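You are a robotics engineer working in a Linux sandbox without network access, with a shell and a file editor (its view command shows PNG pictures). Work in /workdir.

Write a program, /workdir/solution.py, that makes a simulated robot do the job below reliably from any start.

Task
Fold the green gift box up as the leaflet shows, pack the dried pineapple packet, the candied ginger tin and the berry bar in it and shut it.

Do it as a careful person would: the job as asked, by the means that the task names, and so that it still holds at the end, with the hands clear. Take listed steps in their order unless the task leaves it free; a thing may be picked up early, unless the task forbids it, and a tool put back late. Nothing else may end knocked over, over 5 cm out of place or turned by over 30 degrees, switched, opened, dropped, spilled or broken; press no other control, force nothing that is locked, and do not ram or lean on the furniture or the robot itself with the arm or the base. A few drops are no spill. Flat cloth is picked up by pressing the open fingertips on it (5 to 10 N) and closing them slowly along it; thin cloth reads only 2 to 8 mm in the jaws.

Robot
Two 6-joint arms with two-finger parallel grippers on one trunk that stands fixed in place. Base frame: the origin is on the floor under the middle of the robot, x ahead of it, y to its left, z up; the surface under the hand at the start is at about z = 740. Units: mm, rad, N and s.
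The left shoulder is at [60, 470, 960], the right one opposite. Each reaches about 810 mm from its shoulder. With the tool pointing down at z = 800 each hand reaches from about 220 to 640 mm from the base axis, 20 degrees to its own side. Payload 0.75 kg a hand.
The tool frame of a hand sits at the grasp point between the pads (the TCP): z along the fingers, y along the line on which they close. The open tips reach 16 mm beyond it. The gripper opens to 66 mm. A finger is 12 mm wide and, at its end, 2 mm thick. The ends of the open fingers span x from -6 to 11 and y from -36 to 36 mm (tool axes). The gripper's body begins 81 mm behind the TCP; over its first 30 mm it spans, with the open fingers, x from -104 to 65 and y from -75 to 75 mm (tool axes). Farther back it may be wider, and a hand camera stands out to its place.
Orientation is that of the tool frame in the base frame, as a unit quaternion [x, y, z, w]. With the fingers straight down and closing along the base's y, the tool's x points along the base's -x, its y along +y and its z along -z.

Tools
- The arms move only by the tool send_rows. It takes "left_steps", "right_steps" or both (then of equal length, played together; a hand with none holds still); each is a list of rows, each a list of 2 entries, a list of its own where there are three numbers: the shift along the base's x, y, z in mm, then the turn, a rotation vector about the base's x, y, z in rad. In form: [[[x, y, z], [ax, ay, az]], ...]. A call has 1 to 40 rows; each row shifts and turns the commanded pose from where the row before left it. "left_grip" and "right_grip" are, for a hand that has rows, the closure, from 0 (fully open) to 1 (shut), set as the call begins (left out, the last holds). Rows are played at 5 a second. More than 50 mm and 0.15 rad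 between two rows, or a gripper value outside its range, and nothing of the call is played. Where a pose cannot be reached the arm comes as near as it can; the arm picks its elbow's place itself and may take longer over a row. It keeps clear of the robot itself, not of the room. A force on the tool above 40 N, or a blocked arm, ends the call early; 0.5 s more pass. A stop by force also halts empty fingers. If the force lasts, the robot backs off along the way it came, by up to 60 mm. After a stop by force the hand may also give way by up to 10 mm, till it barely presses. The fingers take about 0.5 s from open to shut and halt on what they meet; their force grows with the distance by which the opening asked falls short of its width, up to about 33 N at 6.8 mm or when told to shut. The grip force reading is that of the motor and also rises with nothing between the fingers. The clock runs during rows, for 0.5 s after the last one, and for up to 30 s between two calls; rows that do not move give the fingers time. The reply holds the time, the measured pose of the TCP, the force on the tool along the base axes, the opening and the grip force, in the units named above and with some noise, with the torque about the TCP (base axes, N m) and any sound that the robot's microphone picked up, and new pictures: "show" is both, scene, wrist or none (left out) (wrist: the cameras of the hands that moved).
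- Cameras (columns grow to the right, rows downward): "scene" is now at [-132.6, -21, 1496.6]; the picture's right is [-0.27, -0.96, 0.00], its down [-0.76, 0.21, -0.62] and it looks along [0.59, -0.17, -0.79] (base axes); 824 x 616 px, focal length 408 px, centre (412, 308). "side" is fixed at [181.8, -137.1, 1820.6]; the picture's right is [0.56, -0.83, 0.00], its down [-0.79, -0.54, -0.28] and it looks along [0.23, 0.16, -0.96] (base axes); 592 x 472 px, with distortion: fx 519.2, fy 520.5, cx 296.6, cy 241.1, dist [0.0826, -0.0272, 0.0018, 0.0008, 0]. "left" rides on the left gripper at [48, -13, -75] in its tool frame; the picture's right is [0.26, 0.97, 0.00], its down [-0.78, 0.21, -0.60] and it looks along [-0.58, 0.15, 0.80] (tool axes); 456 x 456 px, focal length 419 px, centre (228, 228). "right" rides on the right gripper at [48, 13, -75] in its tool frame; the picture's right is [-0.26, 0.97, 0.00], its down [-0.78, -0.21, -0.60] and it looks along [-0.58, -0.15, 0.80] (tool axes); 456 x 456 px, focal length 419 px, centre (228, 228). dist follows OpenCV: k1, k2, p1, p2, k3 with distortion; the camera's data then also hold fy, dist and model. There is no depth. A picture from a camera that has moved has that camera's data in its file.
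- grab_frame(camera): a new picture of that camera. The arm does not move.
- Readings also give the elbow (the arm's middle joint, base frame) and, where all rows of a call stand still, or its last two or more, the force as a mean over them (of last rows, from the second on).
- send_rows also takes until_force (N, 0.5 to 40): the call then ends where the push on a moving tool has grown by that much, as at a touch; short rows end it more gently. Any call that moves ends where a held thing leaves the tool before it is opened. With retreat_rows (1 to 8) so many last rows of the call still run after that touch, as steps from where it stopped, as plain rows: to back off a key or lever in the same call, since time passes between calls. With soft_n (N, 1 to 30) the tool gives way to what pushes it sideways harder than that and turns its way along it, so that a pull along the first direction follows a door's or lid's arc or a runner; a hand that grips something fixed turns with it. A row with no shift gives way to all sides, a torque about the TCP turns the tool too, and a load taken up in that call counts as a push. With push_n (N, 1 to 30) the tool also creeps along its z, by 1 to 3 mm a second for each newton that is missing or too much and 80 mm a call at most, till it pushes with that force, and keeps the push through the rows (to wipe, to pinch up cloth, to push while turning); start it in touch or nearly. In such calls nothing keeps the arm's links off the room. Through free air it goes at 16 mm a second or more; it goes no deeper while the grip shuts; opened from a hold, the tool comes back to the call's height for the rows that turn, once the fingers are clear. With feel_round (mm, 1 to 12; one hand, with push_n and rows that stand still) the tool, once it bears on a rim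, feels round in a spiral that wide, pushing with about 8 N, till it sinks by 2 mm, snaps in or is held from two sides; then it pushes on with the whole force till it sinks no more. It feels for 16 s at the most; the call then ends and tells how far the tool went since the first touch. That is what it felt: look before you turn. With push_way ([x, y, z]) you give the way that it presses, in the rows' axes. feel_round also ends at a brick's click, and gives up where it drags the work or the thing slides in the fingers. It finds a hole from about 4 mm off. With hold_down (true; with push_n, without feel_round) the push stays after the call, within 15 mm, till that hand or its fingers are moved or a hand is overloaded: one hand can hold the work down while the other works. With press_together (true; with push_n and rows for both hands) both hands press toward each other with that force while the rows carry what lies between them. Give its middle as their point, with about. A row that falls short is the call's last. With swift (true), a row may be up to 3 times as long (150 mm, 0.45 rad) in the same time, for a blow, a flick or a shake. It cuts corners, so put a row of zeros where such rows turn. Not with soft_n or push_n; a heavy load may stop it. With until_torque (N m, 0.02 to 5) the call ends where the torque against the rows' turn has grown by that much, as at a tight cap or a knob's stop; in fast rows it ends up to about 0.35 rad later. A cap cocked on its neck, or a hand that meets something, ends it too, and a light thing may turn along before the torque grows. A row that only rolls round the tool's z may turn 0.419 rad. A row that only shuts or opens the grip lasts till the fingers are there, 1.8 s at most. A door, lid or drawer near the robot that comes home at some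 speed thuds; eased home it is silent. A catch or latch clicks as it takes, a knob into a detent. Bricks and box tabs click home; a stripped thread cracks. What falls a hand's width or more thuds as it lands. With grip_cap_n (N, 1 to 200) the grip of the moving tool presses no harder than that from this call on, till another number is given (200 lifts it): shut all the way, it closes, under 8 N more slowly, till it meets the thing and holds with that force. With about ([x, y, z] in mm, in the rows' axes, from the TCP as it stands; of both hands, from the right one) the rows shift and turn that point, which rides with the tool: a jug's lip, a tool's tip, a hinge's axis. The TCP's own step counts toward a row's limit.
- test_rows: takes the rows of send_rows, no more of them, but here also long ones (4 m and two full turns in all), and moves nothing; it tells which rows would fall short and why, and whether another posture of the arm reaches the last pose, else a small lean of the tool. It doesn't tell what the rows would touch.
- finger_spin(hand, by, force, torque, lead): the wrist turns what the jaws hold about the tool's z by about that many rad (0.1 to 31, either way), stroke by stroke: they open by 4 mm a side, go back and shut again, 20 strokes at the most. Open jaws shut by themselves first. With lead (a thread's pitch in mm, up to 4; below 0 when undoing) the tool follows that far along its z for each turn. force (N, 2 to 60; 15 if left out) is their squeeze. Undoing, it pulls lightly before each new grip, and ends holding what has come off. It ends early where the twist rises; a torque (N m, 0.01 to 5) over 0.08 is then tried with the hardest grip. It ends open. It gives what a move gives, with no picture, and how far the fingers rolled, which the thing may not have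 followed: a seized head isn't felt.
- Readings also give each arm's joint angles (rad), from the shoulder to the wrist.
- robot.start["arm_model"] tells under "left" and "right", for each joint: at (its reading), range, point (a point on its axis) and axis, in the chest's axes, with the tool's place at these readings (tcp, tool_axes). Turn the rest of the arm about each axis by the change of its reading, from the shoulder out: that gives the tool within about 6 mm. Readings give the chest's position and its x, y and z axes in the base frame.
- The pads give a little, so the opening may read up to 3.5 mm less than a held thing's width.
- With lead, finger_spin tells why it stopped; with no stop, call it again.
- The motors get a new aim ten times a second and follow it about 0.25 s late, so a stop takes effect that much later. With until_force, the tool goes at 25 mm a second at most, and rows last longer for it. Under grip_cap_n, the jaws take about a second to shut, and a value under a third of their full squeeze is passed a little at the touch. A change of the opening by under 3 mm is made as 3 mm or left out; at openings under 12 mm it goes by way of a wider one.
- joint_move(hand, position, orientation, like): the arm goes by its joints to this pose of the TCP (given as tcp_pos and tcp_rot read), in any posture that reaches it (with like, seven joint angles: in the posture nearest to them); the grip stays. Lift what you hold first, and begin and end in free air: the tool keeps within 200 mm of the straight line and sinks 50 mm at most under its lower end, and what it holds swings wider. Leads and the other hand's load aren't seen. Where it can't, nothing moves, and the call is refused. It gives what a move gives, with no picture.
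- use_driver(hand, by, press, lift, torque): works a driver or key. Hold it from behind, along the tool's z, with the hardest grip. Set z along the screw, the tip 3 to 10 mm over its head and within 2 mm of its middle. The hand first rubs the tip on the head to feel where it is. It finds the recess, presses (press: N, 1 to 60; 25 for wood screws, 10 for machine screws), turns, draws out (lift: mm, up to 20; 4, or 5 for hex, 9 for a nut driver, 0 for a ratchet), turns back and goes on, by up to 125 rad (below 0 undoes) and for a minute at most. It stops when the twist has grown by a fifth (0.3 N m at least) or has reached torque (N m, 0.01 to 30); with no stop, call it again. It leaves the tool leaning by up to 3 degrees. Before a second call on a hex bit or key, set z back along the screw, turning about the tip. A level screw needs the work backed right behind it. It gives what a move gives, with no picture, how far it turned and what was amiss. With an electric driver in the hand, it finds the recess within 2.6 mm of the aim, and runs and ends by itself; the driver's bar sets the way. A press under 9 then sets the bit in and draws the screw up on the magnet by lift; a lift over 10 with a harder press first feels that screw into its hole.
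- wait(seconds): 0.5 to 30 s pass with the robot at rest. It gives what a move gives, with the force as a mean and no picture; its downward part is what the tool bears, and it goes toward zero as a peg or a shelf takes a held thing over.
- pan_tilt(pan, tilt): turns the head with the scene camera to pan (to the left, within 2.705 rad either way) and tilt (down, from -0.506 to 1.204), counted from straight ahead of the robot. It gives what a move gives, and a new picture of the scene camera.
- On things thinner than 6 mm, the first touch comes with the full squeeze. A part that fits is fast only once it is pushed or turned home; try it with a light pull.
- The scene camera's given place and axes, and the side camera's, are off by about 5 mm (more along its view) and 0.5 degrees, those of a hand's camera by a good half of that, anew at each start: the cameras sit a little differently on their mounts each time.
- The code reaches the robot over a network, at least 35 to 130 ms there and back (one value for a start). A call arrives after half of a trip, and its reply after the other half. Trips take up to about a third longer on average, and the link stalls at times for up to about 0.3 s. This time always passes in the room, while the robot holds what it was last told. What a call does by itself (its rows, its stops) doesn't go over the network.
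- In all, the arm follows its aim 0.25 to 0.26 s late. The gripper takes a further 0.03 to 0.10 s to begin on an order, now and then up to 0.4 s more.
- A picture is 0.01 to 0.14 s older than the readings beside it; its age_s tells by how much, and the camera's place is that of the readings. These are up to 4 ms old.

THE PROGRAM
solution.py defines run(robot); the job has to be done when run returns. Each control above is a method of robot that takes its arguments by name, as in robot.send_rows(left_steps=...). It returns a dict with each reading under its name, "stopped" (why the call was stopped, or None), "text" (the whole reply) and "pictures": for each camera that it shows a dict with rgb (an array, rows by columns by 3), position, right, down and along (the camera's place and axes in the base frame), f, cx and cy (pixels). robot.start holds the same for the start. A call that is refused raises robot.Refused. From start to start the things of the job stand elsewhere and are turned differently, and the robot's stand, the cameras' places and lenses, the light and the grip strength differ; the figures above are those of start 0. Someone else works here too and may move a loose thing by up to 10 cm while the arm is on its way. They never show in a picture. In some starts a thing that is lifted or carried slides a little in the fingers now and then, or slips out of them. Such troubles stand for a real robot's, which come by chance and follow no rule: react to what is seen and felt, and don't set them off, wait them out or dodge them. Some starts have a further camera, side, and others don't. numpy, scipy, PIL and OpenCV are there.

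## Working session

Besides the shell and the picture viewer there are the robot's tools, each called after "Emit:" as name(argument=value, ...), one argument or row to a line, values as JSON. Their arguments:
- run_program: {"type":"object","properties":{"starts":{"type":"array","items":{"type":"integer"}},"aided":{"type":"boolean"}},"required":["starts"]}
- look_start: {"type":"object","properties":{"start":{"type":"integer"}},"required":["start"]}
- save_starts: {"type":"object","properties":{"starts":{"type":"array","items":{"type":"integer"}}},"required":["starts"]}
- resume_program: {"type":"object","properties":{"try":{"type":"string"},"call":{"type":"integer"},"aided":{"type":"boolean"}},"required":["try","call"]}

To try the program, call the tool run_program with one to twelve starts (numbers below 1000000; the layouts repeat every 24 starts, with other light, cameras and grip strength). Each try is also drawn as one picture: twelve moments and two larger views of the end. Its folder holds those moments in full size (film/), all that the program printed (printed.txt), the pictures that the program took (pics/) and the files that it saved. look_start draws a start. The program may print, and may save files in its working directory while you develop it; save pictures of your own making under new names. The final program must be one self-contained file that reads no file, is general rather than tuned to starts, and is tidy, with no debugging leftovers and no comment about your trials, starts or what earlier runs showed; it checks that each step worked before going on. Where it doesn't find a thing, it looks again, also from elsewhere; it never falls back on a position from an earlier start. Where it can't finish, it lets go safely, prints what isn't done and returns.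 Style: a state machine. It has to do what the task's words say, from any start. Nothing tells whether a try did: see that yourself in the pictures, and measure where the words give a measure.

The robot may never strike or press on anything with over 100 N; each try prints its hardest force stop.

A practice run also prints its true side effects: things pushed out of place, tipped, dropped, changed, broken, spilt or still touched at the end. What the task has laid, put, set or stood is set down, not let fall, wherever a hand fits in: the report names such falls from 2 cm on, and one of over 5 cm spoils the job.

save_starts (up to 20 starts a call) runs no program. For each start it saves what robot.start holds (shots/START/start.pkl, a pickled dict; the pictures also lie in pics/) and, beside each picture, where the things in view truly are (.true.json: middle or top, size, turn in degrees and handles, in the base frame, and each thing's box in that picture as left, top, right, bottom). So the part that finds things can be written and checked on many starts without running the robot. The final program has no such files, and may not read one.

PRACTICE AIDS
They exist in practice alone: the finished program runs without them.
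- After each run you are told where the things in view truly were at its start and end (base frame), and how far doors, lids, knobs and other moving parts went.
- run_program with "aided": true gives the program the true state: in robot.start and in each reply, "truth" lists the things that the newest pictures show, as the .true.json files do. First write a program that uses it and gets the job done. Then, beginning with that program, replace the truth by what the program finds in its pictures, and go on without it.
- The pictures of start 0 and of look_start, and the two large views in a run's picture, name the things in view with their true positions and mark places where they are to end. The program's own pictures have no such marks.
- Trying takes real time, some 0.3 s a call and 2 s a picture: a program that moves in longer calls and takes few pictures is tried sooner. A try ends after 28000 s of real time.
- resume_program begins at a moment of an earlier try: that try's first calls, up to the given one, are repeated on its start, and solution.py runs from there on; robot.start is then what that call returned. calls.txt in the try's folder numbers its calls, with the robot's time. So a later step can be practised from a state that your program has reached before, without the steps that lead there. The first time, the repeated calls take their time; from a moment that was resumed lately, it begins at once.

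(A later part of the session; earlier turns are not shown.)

```bash
cd /workdir; cat src/50_job.py src/40_plan.py
```

```text
# ---------------------------------------------------------------- the state machine

class Job(Closer):
    """Each state looks at the work, then either does one step and stays, or passes on to the state it returns."""

    VISITS = 20  # to one state, before the job is given up

    def __init__(self, robot):
        super().__init__(robot)
        self.failures = 0  # of steps, one after the other

    def astray(self, stage, distance, turn):
        """Whether the box is off its place for a stage. With each failed step, less is allowed."""
        miss, share = self.stage(stage) - self.box.place, 0.4 ** self.failures
        return np.linalg.norm(miss[:2]) > distance * share or abs(wrap(miss[2])) > turn * share * DEG

    def survey(self):
        """find the box, the goods and what else stands on the table"""
        for name in HANDS:
            self.synchronise(name)
        self.park(*HANDS)
        scene = self.see_blank()
        matches = {name: find_good(scene, name, (450, 50), 330) for name in GOODS}
        self.goods = {name: place for name, (score, place) in matches.items() if score > GOOD_SCORE}
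        self.bench = Bench(scene, self.box.place, self.goods)
        self.map_bench(itertools.chain(self.calibrate_arm(LEFT), self.calibrate_arm(RIGHT)))
        self.map_bench([self.view_from_above(LEFT, spot) for spot in ((340, 330), (480, 330), (400, 170))])
        for name in GOODS:
            self.see_good(name)
        self.bench.goods = dict(self.goods)
        self.bench.update()
        return self.align

    def align_step(self):
        """Clear the way or drag the blank on. Tells whether there was anything to do."""
        legs = self.route() if self.astray("flat", 12, 3) else []
        if self.make_room([place for leg in legs for place in leg] or [self.box.place]):
            return True
        if legs:
            self.drag_blank(legs[0])
        return bool(legs)

    def align(self):
        """bring the flat box to the work place"""
        self.find_unsure()
        self.park(*HANDS)
        self.see_blank()
        if self.align_step():
            return self.align
        for name in HANDS:
            self.calibrate_arm(name)
        return self.front_and_back

    def front_and_back(self):
        """fold the front and back walls up"""
        angles = self.look()
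        if angles["front"] > 72 and angles["back"] > 62:
            return self.ears
        if angles["back"] < 40 and self.astray("flat", 25, 8):
            self.align_step()
        elif angles["back"] > 62:
            self.raise_front()
        elif angles[WING] < 17:
            self.scoop_wing()
        elif angles[WING] < 48:
            self.raise_wing()
        elif angles["front"] < 15:
            self.crease_front()
        else:
            self.raise_back()
        return self.front_and_back

    def next_ear(self):
        """The first ear that is not folded in yet."""
        ears = [(name, wall) for name in (RIGHT, LEFT) for wall in ("back", "front")]
        return next((ear for ear in ears if self.box.angles["%s %s ear" % ear] < 74), None)

    def ears(self):
        """fold the four ears in"""
        self.look()
        if self.astray("walls", 22, 7):
            self.shift_by_front()
        elif self.next_ear():
            self.fold_ear(*self.next_ear())
        else:
            return self.sides
        return self.ears

    def stands(self, name):
        """Whether a side wall stays rolled over by itself."""
        angles = self.box.angles
        return angles[name + " outer"] > 78 and angles[name + " top"] + angles[name + " inner"] > 150

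    def sides(self):
        """fold the side walls over the ears"""
        angles = self.look()
        self.locked &= {name for name in HANDS if self.stands(name)}
        name = next((name for name in (RIGHT, LEFT) if name not in self.locked), None)
        if name is None:
            return self.fill
        clicks = self.clicks
        if self.stands(name):
            self.press_side(name)
            self.locked.add(name)
        elif self.astray("walls", 22, 7):
            self.shift_by_front()
        elif angles[name + " outer"] < 14:
            self.crease_side(name)
        else:
            self.fold_side(name)
        if self.clicks > clicks:
            self.locked.add(name)
        return self.sides

    def fill(self):
        """pack the goods"""
        self.look()
        self.see_packed()
        self.find_unsure()
        self.park(LEFT)
        if len(self.packed) == len(GOODS) and not self.misplaced():
            return self.lid
        if self.astray("fill", 20, 8):
            self.shift_by_wall("fill")
        elif self.misplaced():
            self.reseat(self.misplaced())
        else:
            self.pack(in_order(self.goods)[0])
        return self.fill

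    def lid(self):
        """fold the lid's flaps and shut the box"""
        angles = self.look()
        if angles["lid"] > 87:
            return self.finish
        if self.astray("lid", *((14, 6) if angles["tuck"] < 50 else (25, 9))):
            self.shift_by_wall("lid")
        elif angles["lid"] > 55:
            self.press_lid()
        elif angles["lid"] < -30:
            self.raise_lid()
        elif angles["right wing"] < 79:
            self.fold_wing(RIGHT)
        elif angles["left wing"] < 79:
            self.fold_wing(LEFT)
        elif angles["tuck"] < 50:
            self.fold_tuck()
        else:
            self.shut_lid()
        return self.lid

    def finish(self):
        """see that the box stays shut"""
        self.dwell()
        angles = self.look()
        if angles["lid"] < 86:
            return self.lid
        if min(angles["left wing"], angles["right wing"], angles["tuck"]) < 70:
            print("Not done: a flap of the lid seems to be outside")
        else:
            print("Done: the box is folded, packed and shut")
        return None

    def free_hands(self):
        """Set down what is being carried, let go of the card and draw both hands back."""
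        if self.in_hand:
            self.put_back()
        for name in HANDS:
            with contextlib.suppress(Failed):
                if self.arms[name].tip()[2] < TABLE + 200:
                    self.leave(name, 45, OPEN * (self.arms[name].gap > 0.35))

    def run(self):
        state, visits, told = self.survey, collections.Counter(), set()
        while state is not None and visits[state] < self.VISITS:
            visits[state] += 1
            try:
                state, self.failures = state(), 0
            except Exception as trouble:
                if str(trouble) not in told:
                    print(f"Trouble while trying to {state.__doc__}: {trouble}")
                told.add(str(trouble))
                self.failures += 1
                    self.free_hands()
        if state is not None:
                self.park(*HANDS)
            print("Not done: could not", state.__doc__)


# ---------------------------------------------------------------- ways through free air

JOINT_STEP = vec(0.05, 0.05, 0.06, 0.12, 0.1, 0.13)


class Planner(Mover):
    """Takes a hand from place to place without touching the box, the things or the other arm."""

    def __init__(self, robot):
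        super().__init__(robot)
        self.box = None
        self.bench = None
        self.goods = {}   # places of the goods that lie on the table
        self.packed = {}  # places, in the box's frame, of those that lie in the box
        self.unsure = set()  # the goods that have to be looked for again
        self.spots_tried = []  # where goods were to be put aside
        self.reseated = collections.Counter()  # how often each has been moved in the box
        self.in_hand = None  # name, grasp and former place of the one that is being carried

    def things(self, without=None):
        """Points on everything on the table but the box."""
        points = [np.zeros((0, 3)) if self.bench is None else self.bench.points]
        return np.vstack(points + [good_surface(name, place) for name, place in self.goods.items() if name != without])

    def obstacles(self, name, without=None):
        card = [] if self.box is None else [self.box.surface()]
        card += [good_surface(good, self.in_box(place), TABLE + CARD) for good, place in self.packed.items() if good != without]
        return np.vstack([self.arms[OTHER[name]].surface(), self.things(without)] + card)

    def in_box(self, place):
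        """A place in the box's frame as a place on the table."""
        return np.r_[to_table(place[:2], self.box.place), place[2] + self.box.place[2]]

    def room(self, name, q, gap, points):
        """How far the hand, and what it carries, stay from the points, the table and the robot."""
        arm = self.arms[name]
        room = min(*arm.clearance(q, gap, points), arm.headroom(q), arm.tip(q)[2] - TABLE)
        if arm.carried is not None:
            p, R = arm.pose(q)
            carried, near = p + arm.carried @ R.T, points[abs(points - p).max(1) < 100]
            room = min(room, carried[:, 2].min() - TABLE, cdist(carried, near).min(initial=60))
        return room

    def parked(self, name):
        """Joint angles at which a hand is out of the way and its camera looks at the work place."""
        arm = self.arms[name]
        eye, (at, axes) = vec(290, 350 * arm.side - 15, 1070), arm.camera_in_tool()
        R = tool_frame(vec(430, -15 - 70 * arm.side, TABLE + 20) - eye, UP) @ axes.T
        return arm.solve(eye - R @ at, R)

    def park(self, *names):
        """Take hands out of the way. One that is hemmed in goes last, and first straight to where it has most room."""
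        hemmed_in = []
        for name in names:
            try:
                self.travel(name, self.parked(name))
            except HemmedIn:
                hemmed_in.append(name)
        for name in hemmed_in:
            arm, points = self.arms[name], self.obstacles(name)
            self.go(name, arm.pose(max(self.detours(name, arm.goal), key=lambda q: min(self.room(name, q, arm.gap, points), 25))))
            self.travel(name, self.parked(name))

    def detours(self, name, q):
        """Joint angles near q, with the hand raised or drawn back."""
        arm = self.arms[name]
        p, R = arm.pose(q)
        home = unit((SHOULDER[name] - p) * (1, 1, 0))
        shifts = [way * length for way in (UP, -R[:, 2], unit(UP + home), unit(UP - (1, 0, 0)))
                  for length in (35, 80, 140, 210)]
        return [q] + [near for near in (arm.solve(p + shift, R) for shift in shifts) if near is not None]

    def travel(self, name, target, gap=None, margin=20, **options):
        """Swing to the joint angles by the shortest of some ways that keep clear of everything."""
        arm, points = self.arms[name], self.obstacles(name)
        if abs(target - arm.goal).max() < 1e-6 and (gap is None or abs(gap - arm.gap) < 2):
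            return
        widest = max(arm.gap, gap or 0)
        ends = [(arm.tip(q), self.room(name, q, widest, points)) for q in (arm.goal, target)]
        known = {}

        def free(a, b):
            key = a.tobytes(), b.tobytes()
            if key not in known:
                count = 1 + int(2.5 * max(abs(b - a) / JOINT_STEP))
                steps = (a + (b - a) * t for t in np.random.default_rng(0).permutation(np.linspace(0, 1, count + 1)))
                known[key] = all(self.room(name, q, widest, points) > min(
                    [margin] + [room - 2 + 0.1 * np.linalg.norm(arm.tip(q) - tip) for tip, room in ends]) for q in steps)
            return known[key]

        middles = [], [self.parked(name)], [arm.solve(vec(330, 180 * arm.side, 1000), DOWN)]
        ways = [[arm.goal, a] + middle + [b, target] for a in self.detours(name, arm.goal)
                for b in self.detours(name, target) for middle in middles]
        for way in sorted(ways, key=lambda way: np.linalg.norm(np.diff(way, axis=0) / JOINT_STEP, axis=1).sum()):
            if all(free(way[k], way[k + 1]) for k in [0, -2] + list(range(1, len(way) - 2))):
                goals = [a + (b - a) * t for a, b in zip(way, way[1:])
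                         for t in np.linspace(0, 1, 1 + int(np.ceil(max(abs(b - a) / JOINT_STEP))))[1:]] + [target]
                arm.trim = np.zeros(6)
                return self.play({name: goals}, None if gap is None else {name: gap},
                                 loads={name: [ZERO] * len(goals)}, **options)
        raise HemmedIn(f"the {name} hand finds no free way to {np.round(arm.tip(target))}")

    def joints(self, name, poses):
        """Joint goals for a chain of poses (tip, axes), or None where the arm cannot follow it."""
        goals = []
        for tip, R, *_ in poses:
            q = self.arms[name].solve(*at_tip(tip, R))
            if q is None or goals and abs(q - goals[-1]).max() > 0.9:
                return None
            goals.append(q)
        return goals

    def reach(self, name, tip, R, gap=None, **options):
        q = self.arms[name].solve(*at_tip(tip, R))
        if q is None:
            raise Failed(f"the {name} hand does not reach {np.round(tip)}")
        self.travel(name, q, gap, **options)

    def now(self, name):
        """Where the finger ends are meant to be, and the tool's axes."""
        arm = self.arms[name]
        return arm.tip(arm.goal), arm.pose(arm.goal)[1]

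    def slide(self, name, *tips, **options):
        """Move the finger ends along straight lines without turning the hand."""
        R = self.now(name)[1]
        self.go(name, *[at_tip(tip, R) for tip in tips], **options)

    def stroke(self, name, steps, gap=None, **options):
        """Move through steps (tip, axes, force with which the finger ends push)."""
        goals = self.joints(name, [self.now(name)] + steps)
        if goals is None:
            raise Failed(f"the {name} arm cannot follow a stroke to {np.round(steps[-1][0])}")
        self.play({name: goals[1:]}, None if gap is None else {name: gap},
                  loads={name: [load for _, _, load in steps]}, **options)
```

```bash
cd /workdir; cat src/42_look.py src/43_touch.py
```

```text
# ---------------------------------------------------------------- looking

GOOD_SCORE = 0.53


class Observer(Planner):
    """Calibrates the arms and keeps track of the box and the goods."""

    def __init__(self, robot):
        super().__init__(robot)
        self.gains = {}  # of each camera's colours
        self.locked = set()  # the side walls whose tabs are home
        self.seen_box = self.seen_scene = self.seen_after = None  # at the last look: box, scene, the reply before it

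    def scene(self):
        return View(self.robot.grab_frame(camera="scene")["pictures"]["scene"], gains=self.gains["scene"])

    def hand_view(self, name, picture=None):
        picture = picture or self.robot.grab_frame(camera=name)["pictures"][name]
        return View(picture, self.arms[name].camera(picture), self.gains[name])

    def turn_head(self, x, y):
        self.note(self.robot.pan_tilt(pan=float(np.arctan2(y, x + 150)), tilt=float(np.arctan2(750, np.hypot(x + 140, y)))))
        return self.reply["pictures"]["scene"]

    def view_from(self, name, target, eyes):
        """Take a hand's camera to the first of the eye points that it can reach, and look at the target."""
        arm, points = self.arms[name], self.obstacles(name)
        at, axes = arm.camera_in_tool()
        for eye in eyes:
            turns = [tool_frame(target - eye, (1, 0.01, 0)) @ rz(roll * DEG) @ axes.T for roll in range(0, 360, 15)]
            goals = [q for q in (arm.solve(eye - R @ at, R, 0.1) for R in turns) if q is not None]
            for q in sorted(goals, key=lambda q: np.linalg.norm((q - self.parked(name)) / JOINT_STEP)):
                if self.room(name, q, OPEN, points) > 30:
                    self.travel(name, q, OPEN, rest=2, show="wrist")
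                    return self.hand_view(name, self.reply["pictures"][name])
        raise Failed(f"the {name} camera finds no place from which to see {np.round(target)}")

    def view_from_above(self, name, spot, turn=0.0):
        """A steep view of a spot on the table; turn shifts the eye round it."""
        target = np.r_[spot[:2], TABLE + 20]
        home = rz(turn) @ unit((SHOULDER[name] - target) * (1, 1, 0))
        return self.view_from(name, target, [target + UP * height + rz(aside) @ home * back for back in (40, 110, 190, 280)
                                             for height in (290, 370) for aside in (0, 0.7, -0.7)])

    def map_bench(self, views):
        """Add views to the map of what stands on the table."""
        for view in views:
            self.bench.add(view)
        self.bench.update()

    def telling_poses(self, name, seed):
        """Joint angles from which pictures of the flat blank tell most about an arm's errors."""
        arm, points, rng = self.arms[name], self.obstacles(name), np.random.default_rng(seed)
        at, axes = arm.camera_in_tool()
        options = []
        for _ in range(12000):
            R = rot(np.r_[rng.normal(0, 0.35, 2) - (0.25 * arm.side, 0), 0]) @ rz(rng.uniform(-1.6, 1.6)) @ DOWN
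            target = self.box.point(rng.uniform(-90, 90), rng.uniform(-30, 100))
            p = target - (R @ axes)[:, 2] * rng.uniform(210, 560) - R @ at
            q = arm.solve(p, R, 0.12) if (R @ axes)[2, 2] < -0.55 and 230 < p[0] < 540 and p[2] > TABLE + 110 else None
            if q is not None and abs(q[3]) < 1.4 and abs(q[5]) < 2.4 and self.room(name, q, OPEN, points) > 55:
                options.append((q, information(arm, q, target)))
            if len(options) == 250:
                break
        known, chosen = np.eye(len(arm.error)), []
        while options and len(chosen) < 8:
            q, gain = options.pop(int(np.argmax([np.linalg.slogdet(known + gain)[1] for _, gain in options])))
            known, chosen = known + gain, chosen + [q]
        return chosen

    def calibrate_arm(self, name):
        """Calibrate an arm on the flat blank. Gives the views that were taken meanwhile."""
        arm = self.arms[name]
        for seed in range(3):
            poses, pictures, scenes = self.telling_poses(name, seed), [], []
            while poses:
                q = poses.pop(int(np.argmin([abs((q - arm.goal) / JOINT_STEP).max() for q in poses])))
                self.travel(name, q, OPEN, margin=45, rest=2, show="wrist")
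                pictures.append(self.reply["pictures"][name])
                scenes += [self.scene()] if len(poses) in (1, 4) else []
            self.park(name)
            before = self.box.place
            self.see_blank()
            self.gains[name] = colour_gains(pictures)
            unmoved = np.linalg.norm(self.box.point(0, 200) - Box(before).point(0, 200)) < 2
            if unmoved and calibrate(arm, [self.hand_view(name, picture) for picture in pictures], before):
                return itertools.chain(scenes, (self.hand_view(name, picture) for picture in pictures))
        raise Failed(f"the {name} arm's pictures do not agree")

    def see_blank(self):
        """Find the flat blank with the scene camera. Gives the view."""
        for aside in (0, 120, -120):
            picture = self.turn_head(430, -50 + aside)
            gains = colour_gains([picture])
            view = View(picture, gains=gains)
            place = find_blank(view)
            if place is not None:
                self.box = self.seen_box = Box(place)
                self.gains["scene"], self.seen_scene = gains, view
                return view
        raise Failed("the flat box is nowhere to be seen")

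    def hand_sight(self, name, view):
        p, R = self.arms[name].pose()
        finger = FINGER_SURFACE[:56] + (0, self.arms[name].gap / 2, 0)
        return Sight(view, [p + finger * (1, side, 1) @ R.T for side in (1, -1)])

    def look(self):
        """Measure the box from the head and from both hands, nearer by if need be. Gives the angles of its creases."""
        if self.reply is self.seen_after:
            return self.box.angles
        self.park(*HANDS)
        for name in HANDS:
            self.travel(name, self.parked(name), OPEN, rest=3)
        scene = self.scene()
        sights = [Sight(scene)] + [self.hand_sight(name, self.hand_view(name)) for name in HANDS]
        fixed = {f"{name} {part}": 90 for name in self.locked for part in ("top", "inner", "front ear", "back ear")}
        guesses = [self.box.bent(fixed), self.seen_box.bent(fixed)]
        for shift, turn, nearer in ((84, 24, ()), (264, 176, ()), (84, 48, HANDS)):
            for name in nearer:
                sights.append(self.hand_sight(name, self.view_from_above(name, guesses[0].place)))
                self.park(name)
            box = BoxFinder(sights, guesses, fixed).find(shift, turn)
            agreement = [sight.agreement(Shape(box)) for sight in sights]
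            trace("  agreement", np.array(agreement))
            if np.median(agreement) > 0.78:
                self.box = self.seen_box = box.bent({"floor": 0})
                self.seen_scene, self.seen_after = scene, self.reply
                return self.box.angles
            guesses = [guess.moved(box.place) for guess in guesses] if turn > 90 else guesses
        raise Failed("the box cannot be made out")

    def confirm_box(self):
        """Make sure that the box has not been moved since the last look: card and table have not changed places."""
        views = self.scene(), self.seen_scene
        if min(cv2.erode(a.card_mask() & b.wood_mask(), np.ones((5, 5))).sum() for a, b in (views, views[::-1])) > 25:
            raise Failed("the box has been moved")

    def match_on_table(self, view, name, middle, radius):
        """Score, name and place of one of the goods in a view. One that has been handled may have fallen on its side."""
        matches = []
        for lying in (KIND[name], TIPPED[KIND[name]]) if name in self.unsure or name not in GOODS else [name]:
            score, place = find_good(view, lying, middle, radius)
            matches.append((score - 0.2 * (self.bench.room([place])[0] < 0) - 0.04 * (lying not in GOODS), lying, place))
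        return max(matches, key=lambda match: match[0])

    def see_good(self, name):
        """Find one of the goods on the table from close by: where it was last, else where it may be, else anywhere.

        Gives the name that it has as it now lies."""
        self.park(RIGHT)
        for spot in self.spots_for(name):
            try:
                score, lying, place = self.match_on_table(self.view_from_above(LEFT, spot), name, spot, 150)
                if score > GOOD_SCORE - 0.1 and np.linalg.norm(place[:2] - spot[:2]) > 40:
                    score, lying, place = self.match_on_table(self.view_from_above(LEFT, place), name, place, 30)
            except Failed:
                continue
            if score > GOOD_SCORE:
                self.goods.pop(name, None)
                self.unsure.discard(name)
                self.goods[lying] = place
                return lying
        raise Failed(f"the {name} is nowhere to be seen")

    def find_unsure(self):
        for name in sorted(self.unsure):
            self.see_good(name)

    def spots_for(self, name):
        if name in self.goods:
            yield self.goods[name]
        self.park(LEFT)
        yield self.match_on_table(self.scene(), name, (450, 50), 330)[2]
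        for x, y in itertools.product((320, 520), (100, 280, -80)):
            yield vec(x, y)


# ---------------------------------------------------------------- touching the card

SLIDING_FRICTION = 0.3


def unloaded(poses):
    return [(tip, R, ZERO) for tip, R in poses]


def backed(pose, length):
    """The pose drawn back along the fingers."""
    return pose[0] - pose[1][:, 2] * length, pose[1]


class Toucher(Observer):
    """Holds down, drags and pinches."""

    def swept(self, name, poses, gap):
        """Points on a hand on its way through the poses."""
        goals = self.joints(name, poses)
        if goals is None:
            raise Failed(f"the {name} arm cannot follow a stroke to {np.round(poses[-1][0])}")
        return np.vstack([self.arms[name].surface(q, gap) for q in goals[::1 + len(goals) // 6] + goals[-1:]])

    def pressing_poses(self, name, paths, points, hands=np.zeros((0, 3))):
        """Poses in which the shut fingertips follow one of the paths, as steep and as far from everything as can be."""
        arm, best = self.arms[name], (-99, None)
        for rank, path in enumerate(paths):
            home = np.arctan2(*(SHOULDER[name] - path[0])[1::-1]) / DEG
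            for elevation, aside, roll in itertools.product((82, 70, 60, 51, 43), range(-75, 76, 15), (0, 90, -90)):
                cost = 0.25 * (90 - elevation) + 0.03 * abs(aside) + 3 * rank
                if 50 - cost < best[0]:
                    continue
                R = Box((0, 0, 0)).tool(home + aside, elevation, roll)
                poses = [(point + UP * tip_drop(R, 0), R) for point in path]
                goals = self.joints(name, [(poses[0][0] + 22 * UP, R)] + poses + [(poses[-1][0] + 22 * UP, R)])
                if goals is None:
                    continue
                room = 25
                for q in goals[1:-1][::1 + len(path) // 4] + goals[-2:-1]:
                    room = min(room, *arm.clearance(q, 0, points), min(arm.clearance(q, 0, hands)) - 14,
                               arm.headroom(q), (q[2] - 0.5) * 120, (q[4] - 0.15) * 120, (2.9 - abs(q[5])) * 60)
                if room > 4 and 2 * room - cost > best[0]:
                    best = 2 * room - cost, poses
        return best[1]

    def press_on(self, name, pose, force):
        tip, R = pose
        self.reach(name, tip + 22 * UP, R, 0)
        self.confirm_box()
        self.stroke(name, [(tip + UP * height, R, -UP * force * share)
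                           for height, share in ((12, 0), (5, 0), (2, 0), (0, 0), (0, 0.3), (0, 0.6), (0, 1))])

    def hold_down(self, name, spots, force, shapes, hands):
        """Press the card on the table at one of the spots, clear of the shapes it takes and of the other hand's way."""
        points = np.vstack([shape.raised() for shape in shapes[::1 + len(shapes) // 10] + shapes[-1:]] + [self.things()])
        poses = self.pressing_poses(name, [[self.box.point(x, y, CARD / 2)] for x, y in spots], points, hands)
        if poses is None:
            raise Failed(f"the {name} hand finds no room to hold the card down")
        self.press_on(name, poses[0], force)

    def lift_off(self, name, height=22):
        """End a push and raise the fingertips."""
        tip, R = self.now(name)
        sideways = self.arms[name].load * (1, 1, 0)
        self.stroke(name, [(tip, R, sideways), (tip + UP * height / 2, R, sideways), (tip + UP * height, R, ZERO)])

    def drag(self, poses, force):
        """Press with one or both hands and take what is under the fingertips along their poses."""
        goals, loads = {}, {}
        for name, own in poses.items():
            self.press_on(name, own[0], force)
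            ways = np.gradient([tip for tip, _ in own], axis=0)
            ways /= np.linalg.norm(ways, axis=1, keepdims=True) + 0.2
            goals[name], loads[name] = self.joints(name, own), list(force * (SLIDING_FRICTION * ways - UP))
        self.play(goals, loads=loads, rest=2)
        for name in poses:
            trace("drag", name, self.arms[name].tip() - self.now(name)[0], self.arms[name].force)
        for name, own in poses.items():
            tip, R = np.r_[self.arms[name].tip()[:2], own[-1][0][2]], own[-1][1]
            self.stroke(name, [(tip, R, -UP * force), (tip, R, ZERO), (tip + 10 * UP, R, ZERO), (tip + 22 * UP, R, ZERO)])

    def take(self, name, pose, approach, thickness=CARD, gap=24):
        """Come along the fingers to the pose and shut the jaws on the card there."""
        self.reach(name, *backed(pose, approach), gap)
        self.confirm_box()
        self.slide(name, pose[0], step=8)
        self.settle(name)
        self.grip(name, 0)
        trace("  take", name, self.arms[name].gap)
        if not max(0.35, thickness - 3.5) < self.arms[name].gap < thickness + 3:
            raise Failed(f"the {name} jaws missed the card")

    def leave(self, name, back=34, gap=22):
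        """Open the jaws and draw them back."""
        self.stroke(name, unloaded([self.now(name)]))
        self.grip(name, gap, grip_cap_n=200)
        self.slide(name, backed(self.now(name), back)[0])

    def best_pinch(self, name, panel, pinches, shapes, hands=np.zeros((0, 3))):
        """The pinch with which a hand follows a panel through the shapes with the most room."""
        arm, things, best = self.arms[name], self.things(), (0, None)
        for pinch in pinches:
            poses = [shape.pinch(panel, *pinch) for shape in shapes]
            goals = self.joints(name, [backed(poses[0], 30)] + poses + [backed(poses[-1], 34)])
            if goals is None:
                continue
            room = 40
            for q, shape in list(zip(goals, shapes[:1] + shapes + shapes[-1:]))[::2]:
                room = min(room, min(arm.clearance(q, 10, hands)) - 12, min(arm.clearance(q, 10, things)),
                           arm.clearance(q, 10, shape.surface())[0], arm.headroom(q) + 10,
                           (q[2] - 0.5) * 100, (q[4] - 0.2) * 150)
            if room > best[0]:
                best = room, pinch
        trace("  pinch", name, panel, best)
        if best[1] is None:
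            raise Failed(f"the {name} hand finds no way to take the {panel}")
        return best[1]

    def follow(self, name, panel, pinch, shapes, load=ZERO):
        """Take a pinched panel through the shapes."""
        self.stroke(name, [(*shape.pinch(panel, *pinch), load) for shape in shapes])
        self.box = shapes[-1]

    def track(self, name, steps, most=9):
        """Move through the steps one by one, making up for the give of the arm; the other hand keeps its push."""
        lead = miss = ZERO
        hold = *self.now(OTHER[name]), self.arms[OTHER[name]].load
        for tip, R, load in steps:
            lead = np.clip(lead + 0.7 * miss, -most, most)
            try:
                self.stroke(name, [(tip + lead, R, load)], rest=2)
            except Stopped:
                self.stroke(OTHER[name], [hold])
            miss = tip - self.arms[name].tip()
        if np.linalg.norm(miss) > most:
            raise Failed(f"the {name} hand is held up")

    def dwell(self, seconds=5):
        """Give a crease time to set."""
        self.note(self.robot.wait(seconds=seconds))
```

```bash
cd /workdir; cat src/44_goods.py src/46_align.py src/48_pack.py
```

```text
# ---------------------------------------------------------------- picking and placing the goods

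# How high the finger ends are over the bottom of what they hold
GRIP_HEIGHT = {PACKET: 16.0, TIN: 15.0, BAR: 11.0, TIPPED[PACKET]: 22.0, TIPPED[TIN]: 18.0, TIPPED[BAR]: 18.0}
GENTLE_GRIP = 5


# A hand's jaws on one of the goods: their ends and axes in its own frame, and their opening
Grasp = collections.namedtuple("Grasp", "hand tip axes gap")


def square_grasps(name):
    """The grasps with which one of the goods can be packed, the widest and most upright first."""
    turns = range(0, 360, 15) if name == TIN else (90, 270)
    return [Grasp(LEFT, UP * GRIP_HEIGHT[name], rz(turn * DEG) @ ry(lean * DEG) @ DOWN, SIZE[name][0] + play)
            for play, leans in ((18, (0, 12, -12, 24, -24, 35, -35)), (9, (0, 15, -15))) for lean in leans for turn in turns]


def far_grasps(name):
    """Grasps that reach farther: by either hand, off the middle, or with one jaw higher than the other."""
    turns, tilts, shifts = (range(0, 360, 20), [0], [0]) if name == TIN else ((90, 270), (0, 12, -12, 22, -22), (0, 16, -16))
    grasps, gap = [], SIZE[name][0] + 18
    for tilt, shift, lean, turn, hand in sorted(itertools.product(tilts, shifts, (0, 15, -15, 30, -30, 42, -42), turns, HANDS),
                                                key=lambda option: np.abs(option[:3]) @ (4, 1, 1)):
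        axes = rz(turn * DEG) @ ry(lean * DEG) @ rx(tilt * DEG) @ DOWN
        grasps.append(Grasp(hand, vec(0, shift, max(GRIP_HEIGHT[name] - 2, tip_drop(axes, gap) + 1)), axes, gap))
    return grasps


def on_good(grasp, place, base=TABLE):
    """A grasp's pose in the base frame when the thing lies at the place."""
    return np.r_[place[:2], base] + rz(place[2]) @ grasp.tip, rz(place[2]) @ grasp.axes


def way_in(pose, height):
    """Poses that come down on a grasp from a height: slanted as the fingers are, but no more than the reach allows."""
    tip, R = pose
    return [(tip + unit(UP - R[:, 2]) * h, R) for h in np.linspace(height, 0, 2 + int(height / 14))]


class Packer(Toucher):
    """Moves the goods about."""

    def grasp_room(self, grasp, place, points, height=40):
        """How far the hand stays from the points on its way down to a grasp; negative where it cannot get there."""
        arm, goals = self.arms[grasp.hand], self.joints(grasp.hand, way_in(on_good(grasp, place), height))
        if goals is None or goals[0][2] < 0.56:
            return -1
        body, fingers = np.min([arm.clearance(q, grasp.gap, points) for q in (goals[0], goals[-1])], axis=0)
        return min(body - 6, fingers, arm.headroom(goals[-1]) - 6)

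    def free_grasps(self, name, place, margin=4, grasps=None):
        """Those of the grasps, or else of the square ones, that have room round one of the goods at the place."""
        points = {hand: own[own[:, 2] > TABLE + 4] for hand in HANDS for own in [self.obstacles(hand, without=name)]}
        return [grasp for grasp in grasps or square_grasps(name) if self.grasp_room(grasp, place, points[grasp.hand]) > margin]

    def pick(self, name, grasp):
        """Take one of the goods off the table and lift it a little."""
        hand, place = grasp.hand, self.goods[name]
        down = way_in(on_good(grasp, place), 40)
        self.unsure.add(name)
        self.reach(hand, *down[0], grasp.gap)
        self.settle(hand, 1.5)
        score, seen = find_again(self.hand_view(hand), name, place, 20)
        trace("  before pick", name, hand, score, seen - place, grasp.tip, np.round(grasp.axes[2], 2))
        if score < 0.4 or np.linalg.norm(seen[:2] - place[:2]) > 6:
            raise Failed(f"the {name} is not where it was")
        self.stroke(hand, unloaded(down))
        self.settle(hand, 1.5)
        self.grip(hand, 0, rest=8, grip_cap_n=GENTLE_GRIP)
        p, R = self.arms[hand].pose()
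        self.arms[hand].carried, self.in_hand = (good_surface(name, place) - p) @ R, (name, grasp, self.goods.pop(name))
        self.check_held()
        self.stroke(hand, unloaded(down[::-1]))
        self.check_held()

    def check_held(self):
        name, grasp, _ = self.in_hand
        if not -6 < self.arms[grasp.hand].gap - SIZE[name][0] < 7:
            raise Failed(f"the {name} is not in the jaws")

    def carried_at(self, grasp):
        """The place of what is being carried, the level of its bottom, and its axes."""
        axes = self.arms[grasp.hand].pose()[1] @ grasp.axes.T
        x, y, level = self.arms[grasp.hand].tip() - axes @ grasp.tip
        return vec(x, y, np.arctan2(axes[1, 0], axes[0, 0])), level, axes

    def grasp_seen(self, name, grasp):
        """The grasp as the hand's camera shows it: what is carried may have slid in the jaws."""
        place, level, axes = self.carried_at(grasp)
        score, seen = find_again(self.hand_view(grasp.hand), name, place, 22, level)
        slid = np.r_[seen[:2] - place[:2], 0] @ axes
        trace("  in hand", name, score, slid @ grasp.axes, self.arms[grasp.hand].gap)
        along = unit(np.cross(grasp.axes[:, 1], UP))
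        return grasp._replace(tip=grasp.tip - (slid @ along) * along) if score > GOOD_SCORE and abs(slid @ along) > 3 else grasp

    def let_go(self, place, gap):
        """Open the jaws on what they carry, which is then about at the place."""
        name, grasp, _ = self.in_hand
        self.goods[name] = place
        self.arms[grasp.hand].carried = self.in_hand = None
        self.grip(grasp.hand, gap, grip_cap_n=200)

    def set_down(self, name, grasp, place):
        self.check_held()
        self.reach(grasp.hand, *way_in(on_good(grasp, place), 40)[0])
        self.check_held()
        down = way_in(on_good(self.grasp_seen(name, grasp), place), 40)
        self.settle(grasp.hand, 1.5)
        self.stroke(grasp.hand, unloaded(down) + [(*down[-1], -1.5 * UP)])
        self.let_go(place, grasp.gap - 3)
        self.stroke(grasp.hand, unloaded(down[::-1]))

    def put_back(self):
        """Return what is being carried to where it lay, or else lower it on the spot. If it is gone, note where."""
        name, grasp, place = self.in_hand
        with contextlib.suppress(Failed):
            self.set_down(name, grasp, place)
        if self.in_hand:
            tip, gap = self.arms[grasp.hand].tip(), self.arms[grasp.hand].gap
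            with contextlib.suppress(Failed):
                if gap < SIZE[name][0] - 6:
                    self.slide(grasp.hand, tip + 50 * UP)
                else:
                    self.slide(grasp.hand, np.r_[tip[:2], TABLE + grasp.tip[2]], until_force=6)
            self.let_go(self.carried_at(grasp)[0], gap + 8)

    def table_room(self, name, places):
        """How far one of the goods would lie, at each of the places, from the other things and the table's edge."""
        rims = np.array([to_table(along_polygon(SHAPE[name], 12)[0], place) for place in places])
        room = np.minimum(self.bench.room(rims), rims[..., 0] - self.bench.near_edge + 4)
        for other, place in self.goods.items():
            if other != name:
                room = np.minimum(room, outside(SHAPE[other], to_local(rims, place)))
        return rims, room.min(1)

    def find_parking(self, name, grasps, keep_clear, graze):
        """A grasp and a place for one of the goods, away from the points on the table that have to stay clear.

        With graze, and if there is no other place, it may lie so that the card brushes it."""
        points = {hand: self.obstacles(hand, without=name) for hand in HANDS}
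        places = np.array(list(itertools.product(range(236, 620, 8), range(0, 380, 8), np.arange(0, 360, 30) * DEG)))
        places = places[(self.bench.room(places) > 18) & (keep_clear.query(places[:, :2])[0] > 16)]
        if not len(places):
            return None
        rims, room = self.table_room(name, places)
        distance = keep_clear.query(rims)[0]
        clear = distance.min(1) - 4 - 30 * (distance < 5).mean(1)
        cost = 0.25 * np.maximum(np.linalg.norm(places[:, :2] - SHOULDER[LEFT][:2], axis=1), 540)
        cost -= np.minimum(np.minimum(room + 4, clear), 26)
        for tried in self.spots_tried:
            cost += 12 * (np.linalg.norm(places[:, :2] - tried, axis=1) < 35)
        for spare, least in [(10, 10), (4, 4)] + [(4, -14)] * graze:
            for place in places[[k for k in np.argsort(cost) if room[k] + 4 > spare and clear[k] > least][:1000]]:
                for grasp in grasps[:6] + grasps[-2:]:
                    if self.grasp_room(grasp, place, points[grasp.hand], 75) > 0.7 * spare and self.free_grasps(name, place):
                        self.spots_tried.append(place[:2])
                        return grasp, place
        return None

    def fetch(self, name):
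        """Bring one of the goods to where it can be taken squarely: in any grasp that reaches it, or else by dragging."""
        self.map_bench(self.view_from_above(LEFT, self.goods[name], turn) for turn in (-0.8, 0, 0.8))
        self.park(*HANDS)
        card = cKDTree(self.box.surface()[:, :2])
        grasps = self.free_grasps(name, self.goods[name], 2, far_grasps(name))
        found = grasps and self.find_parking(name, grasps, card, False)
        if found:
            trace("fetch", name, self.goods[name], found[1])
            self.pick(name, found[0])
            self.set_down(name, *found)
        else:
            self.drag_good(name, card)
        self.park(*HANDS)

    def drag_good(self, name, card):
        """Drag one of the goods with a fingertip to where the jaws can take it, if possible clear of the card's points."""
        place = self.goods[name]
        for overlap, length, heading in itertools.product((0, 1), (35, 60, 90, 125, 160), range(60, 301, 20)):
            places = place + np.outer(np.linspace(0, length, 2 + length // 8), np.r_[rz(heading * DEG)[:2, 0], 0])
            rims, room = self.table_room(name, places)
            room = room if overlap else np.minimum(room, card.query(rims)[0].min(1) - 3)
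            if room.min() < min(room[0] - 2, 10) or len(self.free_grasps(name, places[-1], 10)) < 2:
                continue
            behind = rz(heading * DEG)[:2, 0] * 0.35 * SIZE[name][2]  # so that it does not tip over
            path = [np.r_[place[:2] - behind, TABLE + SIZE[name][2]] for place in places]
            for hand in HANDS:
                poses = self.pressing_poses(hand, [path], self.obstacles(hand, without=name))
                if poses is not None:
                    self.unsure.add(name)
                    self.drag({hand: poses}, 4.5)
                    self.goods[name] = places[-1]
                    return
        raise Failed(f"the {name} is out of reach")


# ---------------------------------------------------------------- bringing the blank to the work place

MIDDLE = vec(0, 50)  # of the flat blank, in the box's frame
BLANK_POINTS = Box((0, 0, 0)).surface()[:, :2]
FACING = -90 * DEG   # the yaw at which the box's front faces the robot


def with_middle(x, y, yaw):
    """The place at which the blank has its middle at (x, y)."""
    return np.r_[vec(x, y) - rz(yaw)[:2, :2] @ MIDDLE, yaw]


def between(a, b):
    """Places from one to another, each given as the blank's middle and its yaw."""
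    count = 2 + int(max(np.linalg.norm((b - a)[:2]) / 9, abs(b - a)[2] / 0.06))
    return [with_middle(*(a + (b - a) * t)) for t in np.linspace(0, 1, count)]


class Aligner(Packer):
    """Clears the work place and drags the flat blank there."""

    def stage(self, name):
        """Where the box is to stand for a stage of the work, so that both arms reach it."""
        shift = np.mean([arm.error[6:8] for arm in self.arms.values()], axis=0)
        if name == "flat":
            return np.r_[max(390 + shift[0], self.bench.near_edge + 92), -85 + shift[1], FACING]
        if name == "walls":
            for y in range(-20, -46, -5):
                place = np.r_[shift + (378, y), FACING]
                if self.bench.room(to_table(rectangle(378, -46, 46), place)).min() > 25:
                    break
            return place
        return np.r_[shift + (388, 4), -150 * DEG] if name == "fill" else np.r_[shift + (364, 28), FACING]

    def route(self):
        """Legs, each a list of places, on which the blank meets the fewest things on its way to the work place."""
        goal = self.stage("flat")
        start = np.r_[to_table(MIDDLE, self.box.place), self.box.place[2]]
        end = np.r_[to_table(MIDDLE, goal), start[2] + wrap(goal[2] - start[2])]
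        best, needed, crowded = (np.inf, None), self.keep_clear([goal, self.box.place]), self.in_the_way(self.keep_clear([goal]))
        for x, y in [start[:2], end[:2]] + list(itertools.product(range(385, 480, 15), range(-200, -70, 20))):
            first, second = vec(x, y, start[2]), vec(x, y, end[2])
            for keys in ([start, first, end], [start, first, second, end]) if y > -215 else []:
                legs = [between(a, b) for a, b in zip(keys, keys[1:]) if abs((b - a) / (6, 6, 2 * DEG)).max() > 1]
                legs = legs or [between(start, end)]
                rims = np.array([to_table(RIM[::24], place) for leg in legs for place in leg])
                room = np.minimum(self.bench.room(rims), rims[..., 0] - 170).min(1)
                cost = 1.5 * np.maximum(20 - room, 0).sum() + 40 * len(legs) + 2 * len(rims)
                for name, place in self.goods.items():
                    cost += 12 * np.clip(22 - outside(SHAPE[name], to_local(rims, place)).min(), 0, 22)
                if crowded:  # spare the table on the left, where goods will be put aside
                    passed = np.unique(rims[rims[..., 1] > -20] // 12, axis=0) * 12 + 6
                    cost += 3 * (needed.query(passed)[0] > 8).sum()
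                if cost < best[0]:
                    best = cost, legs
        return best[1]

    def keep_clear(self, places):
        """The table's points that the blank passes over, and those that the half-folded box will need."""
        upright = Box(self.stage("walls"), {"front": 90, "back": 85, "lid": -85})
        low = upright.surface()
        low = [low[low[:, 2] < TABLE + 30, :2], to_table(0.87 * PANEL_POINTS["floor"], self.stage("fill"))]
        return cKDTree(np.vstack(low + [to_table(BLANK_POINTS, place) for place in places[::2] + places[-1:]]))

    def make_room(self, places):
        """Put one of the goods that lie in the blank's way aside. Tells whether there was any to be moved."""
        clear, blocked = self.keep_clear(places), False
        for name in sorted(self.in_the_way(clear), key=lambda name: not self.free_grasps(name, self.goods[name])):
            name = self.see_good(name)
            grasps = self.free_grasps(name, self.goods[name])
            if not grasps:
                self.fetch(name)
                return True
            squarely = bool(clear.query(self.goods[name][:2])[0] < 11)
            found = self.find_parking(name, grasps, clear, squarely)
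            if found:
                trace("park", name, self.goods[name], found[1])
                self.pick(name, found[0])
                self.set_down(name, *found)
                return True
            blocked |= squarely
        if blocked:
            raise Failed("there is no room to put the goods aside")
        return False

    def in_the_way(self, clear):
        return [name for name, place in self.goods.items() if clear.query(good_surface(name, place)[:, :2])[0].min() < 7]

    def drag_blank(self, leg):
        """Drag the blank along as much of a leg as the hands can follow; only both hands can turn it."""
        turning = abs(leg[-1][2] - leg[0][2]) > 1.5 * DEG
        core = BLANK_POINTS[(RIM_TREE.query(BLANK_POINTS)[0] > 16) & (self.box.surface()[:, 2] < TABLE + 4)]
        for count in sorted({min(len(leg), n) for n in (20 if turning else 30, 13, 8, 4)}, reverse=True):
            places, poses, hands = leg[:count], {}, np.zeros((0, 3))
            tracks = np.array([to_table(core, place) for place in places])
            points = np.vstack([self.things()] + [self.box.moved(place).raised() for place in places[::3]])
            offset = to_local(tracks[count // 2], np.r_[to_table(MIDDLE, places[count // 2]), 0])
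            for name in HANDS if turning else [RIGHT]:
                paths = []
                for wish in ((-20, 135), (-50, 100)) if name == LEFT else ((0, -110 * turning), (-50, -70)):
                    distance = np.linalg.norm(offset - wish, axis=1) + 1000 * (tracks[..., 0].min(0) < self.bench.near_edge + 15)
                    paths.append([np.r_[point, TABLE + CARD] for point in tracks[:, np.argmin(distance)]])
                poses[name] = self.pressing_poses(name, paths, points, hands)
                if poses[name] is None:
                    break
                hands = self.swept(name, poses[name], 0)
            else:
                self.drag(poses, 10)
                self.box = self.box.moved(places[-1])
                return self.park(*poses)
        raise Failed("the hands cannot drag the flat box")


# ---------------------------------------------------------------- packing

PLAY = 6  # by which the jaws open in the box


def in_order(names):
    """Goods in the order in which they are packed."""
    return sorted(names, key=lambda name: GOODS.index(KIND[name]))


class Filler(Folder):
    """Puts the goods into the open tray."""

    def slot(self, name):
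        """Where one of the goods is to lie in the box: the packet near the middle, the others to either side of it.

        That leaves room for the fingers and for the lid's flaps."""
        packet = TIPPED[PACKET] if TIPPED[PACKET] in self.packed else PACKET
        across = to_table(SHAPE[packet], self.packed.get(packet, vec(4, 2, 0)))[:, 0]
        x = {PACKET: 4, TIN: np.clip(across.max() + 26, 44, 52), BAR: np.clip(across.min() - 28, -45, -38)}
        return vec(x[KIND[name]], 2)

    def way_into_box(self, grasp, place):
        tip, R = on_good(grasp, self.in_box(place), TABLE + CARD)
        return [(tip + UP * height, R) for height in (68, 54, 40, 28, 18, 10, 5, 0)]

    def find_slot(self, name, grasps):
        """The first of the grasps with which one of the goods can be set down in its slot, and its place there."""
        arm, points = self.arms[LEFT], np.vstack([self.box.raised(), self.things(name)])
        for grasp, closing in itertools.product(grasps, (90, 270) if name == TIN else (0, 180)):
            place = np.r_[self.slot(name), closing * DEG - np.arctan2(grasp.axes[1, 1], grasp.axes[0, 1])]
            goals = self.joints(LEFT, self.way_into_box(grasp, place))
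            if goals is not None and abs(goals[0][5]) < 2.8:
                body, fingers = arm.clearance(goals[-1], SIZE[name][0] + PLAY, points)
                if min(body, arm.headroom(goals[-1])) > 6 and fingers > -4:
                    return grasp, place
        return None

    def pack(self, name):
        name = self.see_good(name)
        found = self.find_slot(name, self.free_grasps(name, self.goods[name]))
        if found is None:
            self.fetch(name)
        else:
            self.put_in(name, *found)

    def put_in(self, name, grasp, place):
        self.pick(name, grasp)
        self.reach(LEFT, *self.way_into_box(grasp, place)[0])
        self.check_held()
        self.confirm_box()
        down = self.way_into_box(self.grasp_seen(name, grasp), place)
        self.stroke(LEFT, unloaded(down[:1]))
        self.settle(LEFT)
        self.stroke(LEFT, unloaded(down[1:4]))
        self.settle(LEFT)
        self.stroke(LEFT, unloaded(down[4:]) + [(*down[-1], -1.5 * UP)])
        self.let_go(self.in_box(place), self.arms[LEFT].gap + PLAY)
        self.slide(LEFT, down[-1][0] + 60 * UP, step=12)

    def reseat(self, name):
        """Take one of the goods up again in the box and set it down in its slot, if the jaws get at it."""
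        place = self.in_box(self.packed[name])
        found = self.find_slot(name, self.free_grasps(name, place, -1))
        self.reseated[name] += 1
        if found is not None:
            self.goods[name] = place
            del self.packed[name]
            self.put_in(name, *found)

    def find_packed(self, view, name):
        """Score and place of one of the goods in the box. The packet's green end is hard to tell from the card, so the
        turn that it was left with is preferred."""
        anywhere = find_good(view, name, self.box.place, 75, TABLE + CARD)[1]
        left_at = self.in_box(self.packed[name]) if name in self.packed else self.goods.get(name, anywhere)
        near, other = (find_again(view, name, place, 25, TABLE + CARD) for place in (left_at, anywhere))
        return near if near[0] > other[0] - 0.08 else other

    def see_packed(self):
        """Look into the box from above and note which of the goods lie in it, and where."""
        names = set(self.packed) | {name for name in self.unsure
                                    if np.linalg.norm((self.goods.get(name, self.box.place) - self.box.place)[:2]) < 140}
        if not names & self.unsure:
            return
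        self.park(RIGHT)
        view = self.view_from_above(LEFT, self.box.place)
        self.park(LEFT)
        found = {name: self.find_packed(view, name) for name in names}
        self.unsure, self.packed = self.unsure | names, {}
        for name, (score, place) in sorted(found.items(), key=lambda item: -item[1][0]):
            local = np.r_[to_local(place[:2], self.box.place), place[2] - self.box.place[2]]
            trace("  packed", name, score, local[:2], round(local[2] / DEG))
            free = all(outside(SHAPE[other], to_local(local[:2], own)) > 0 for other, own in self.packed.items())
            if score > GOOD_SCORE and free and (abs(local[:2]) < (75, 45)).all():
                self.packed[name] = local
                self.goods.pop(name, None)
                self.unsure.remove(name)

    def misplaced(self):
        """One of the packed goods that lies where the lid's flaps have to go, on another, or in the slot of another."""
        for name in in_order(name for name in self.packed if self.reseated[name] < 2)[::-1]:
            rim = to_table(along_polygon(SHAPE[name], 6)[0], self.packed[name])
            room = [75.5 - abs(rim[:, 0]).max(), rim[:, 1].min() + 47]
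            for other in {*self.packed, *self.goods} - {name}:
                needed = -4 if other in self.packed else 8 if KIND[other] == BAR else 2
                place = self.packed.get(other, np.r_[self.slot(other), 0])
                room.append(outside(SHAPE[other], to_local(rim, place)).min() - needed)
            if min(room) < 0:
                return name
        return None
```

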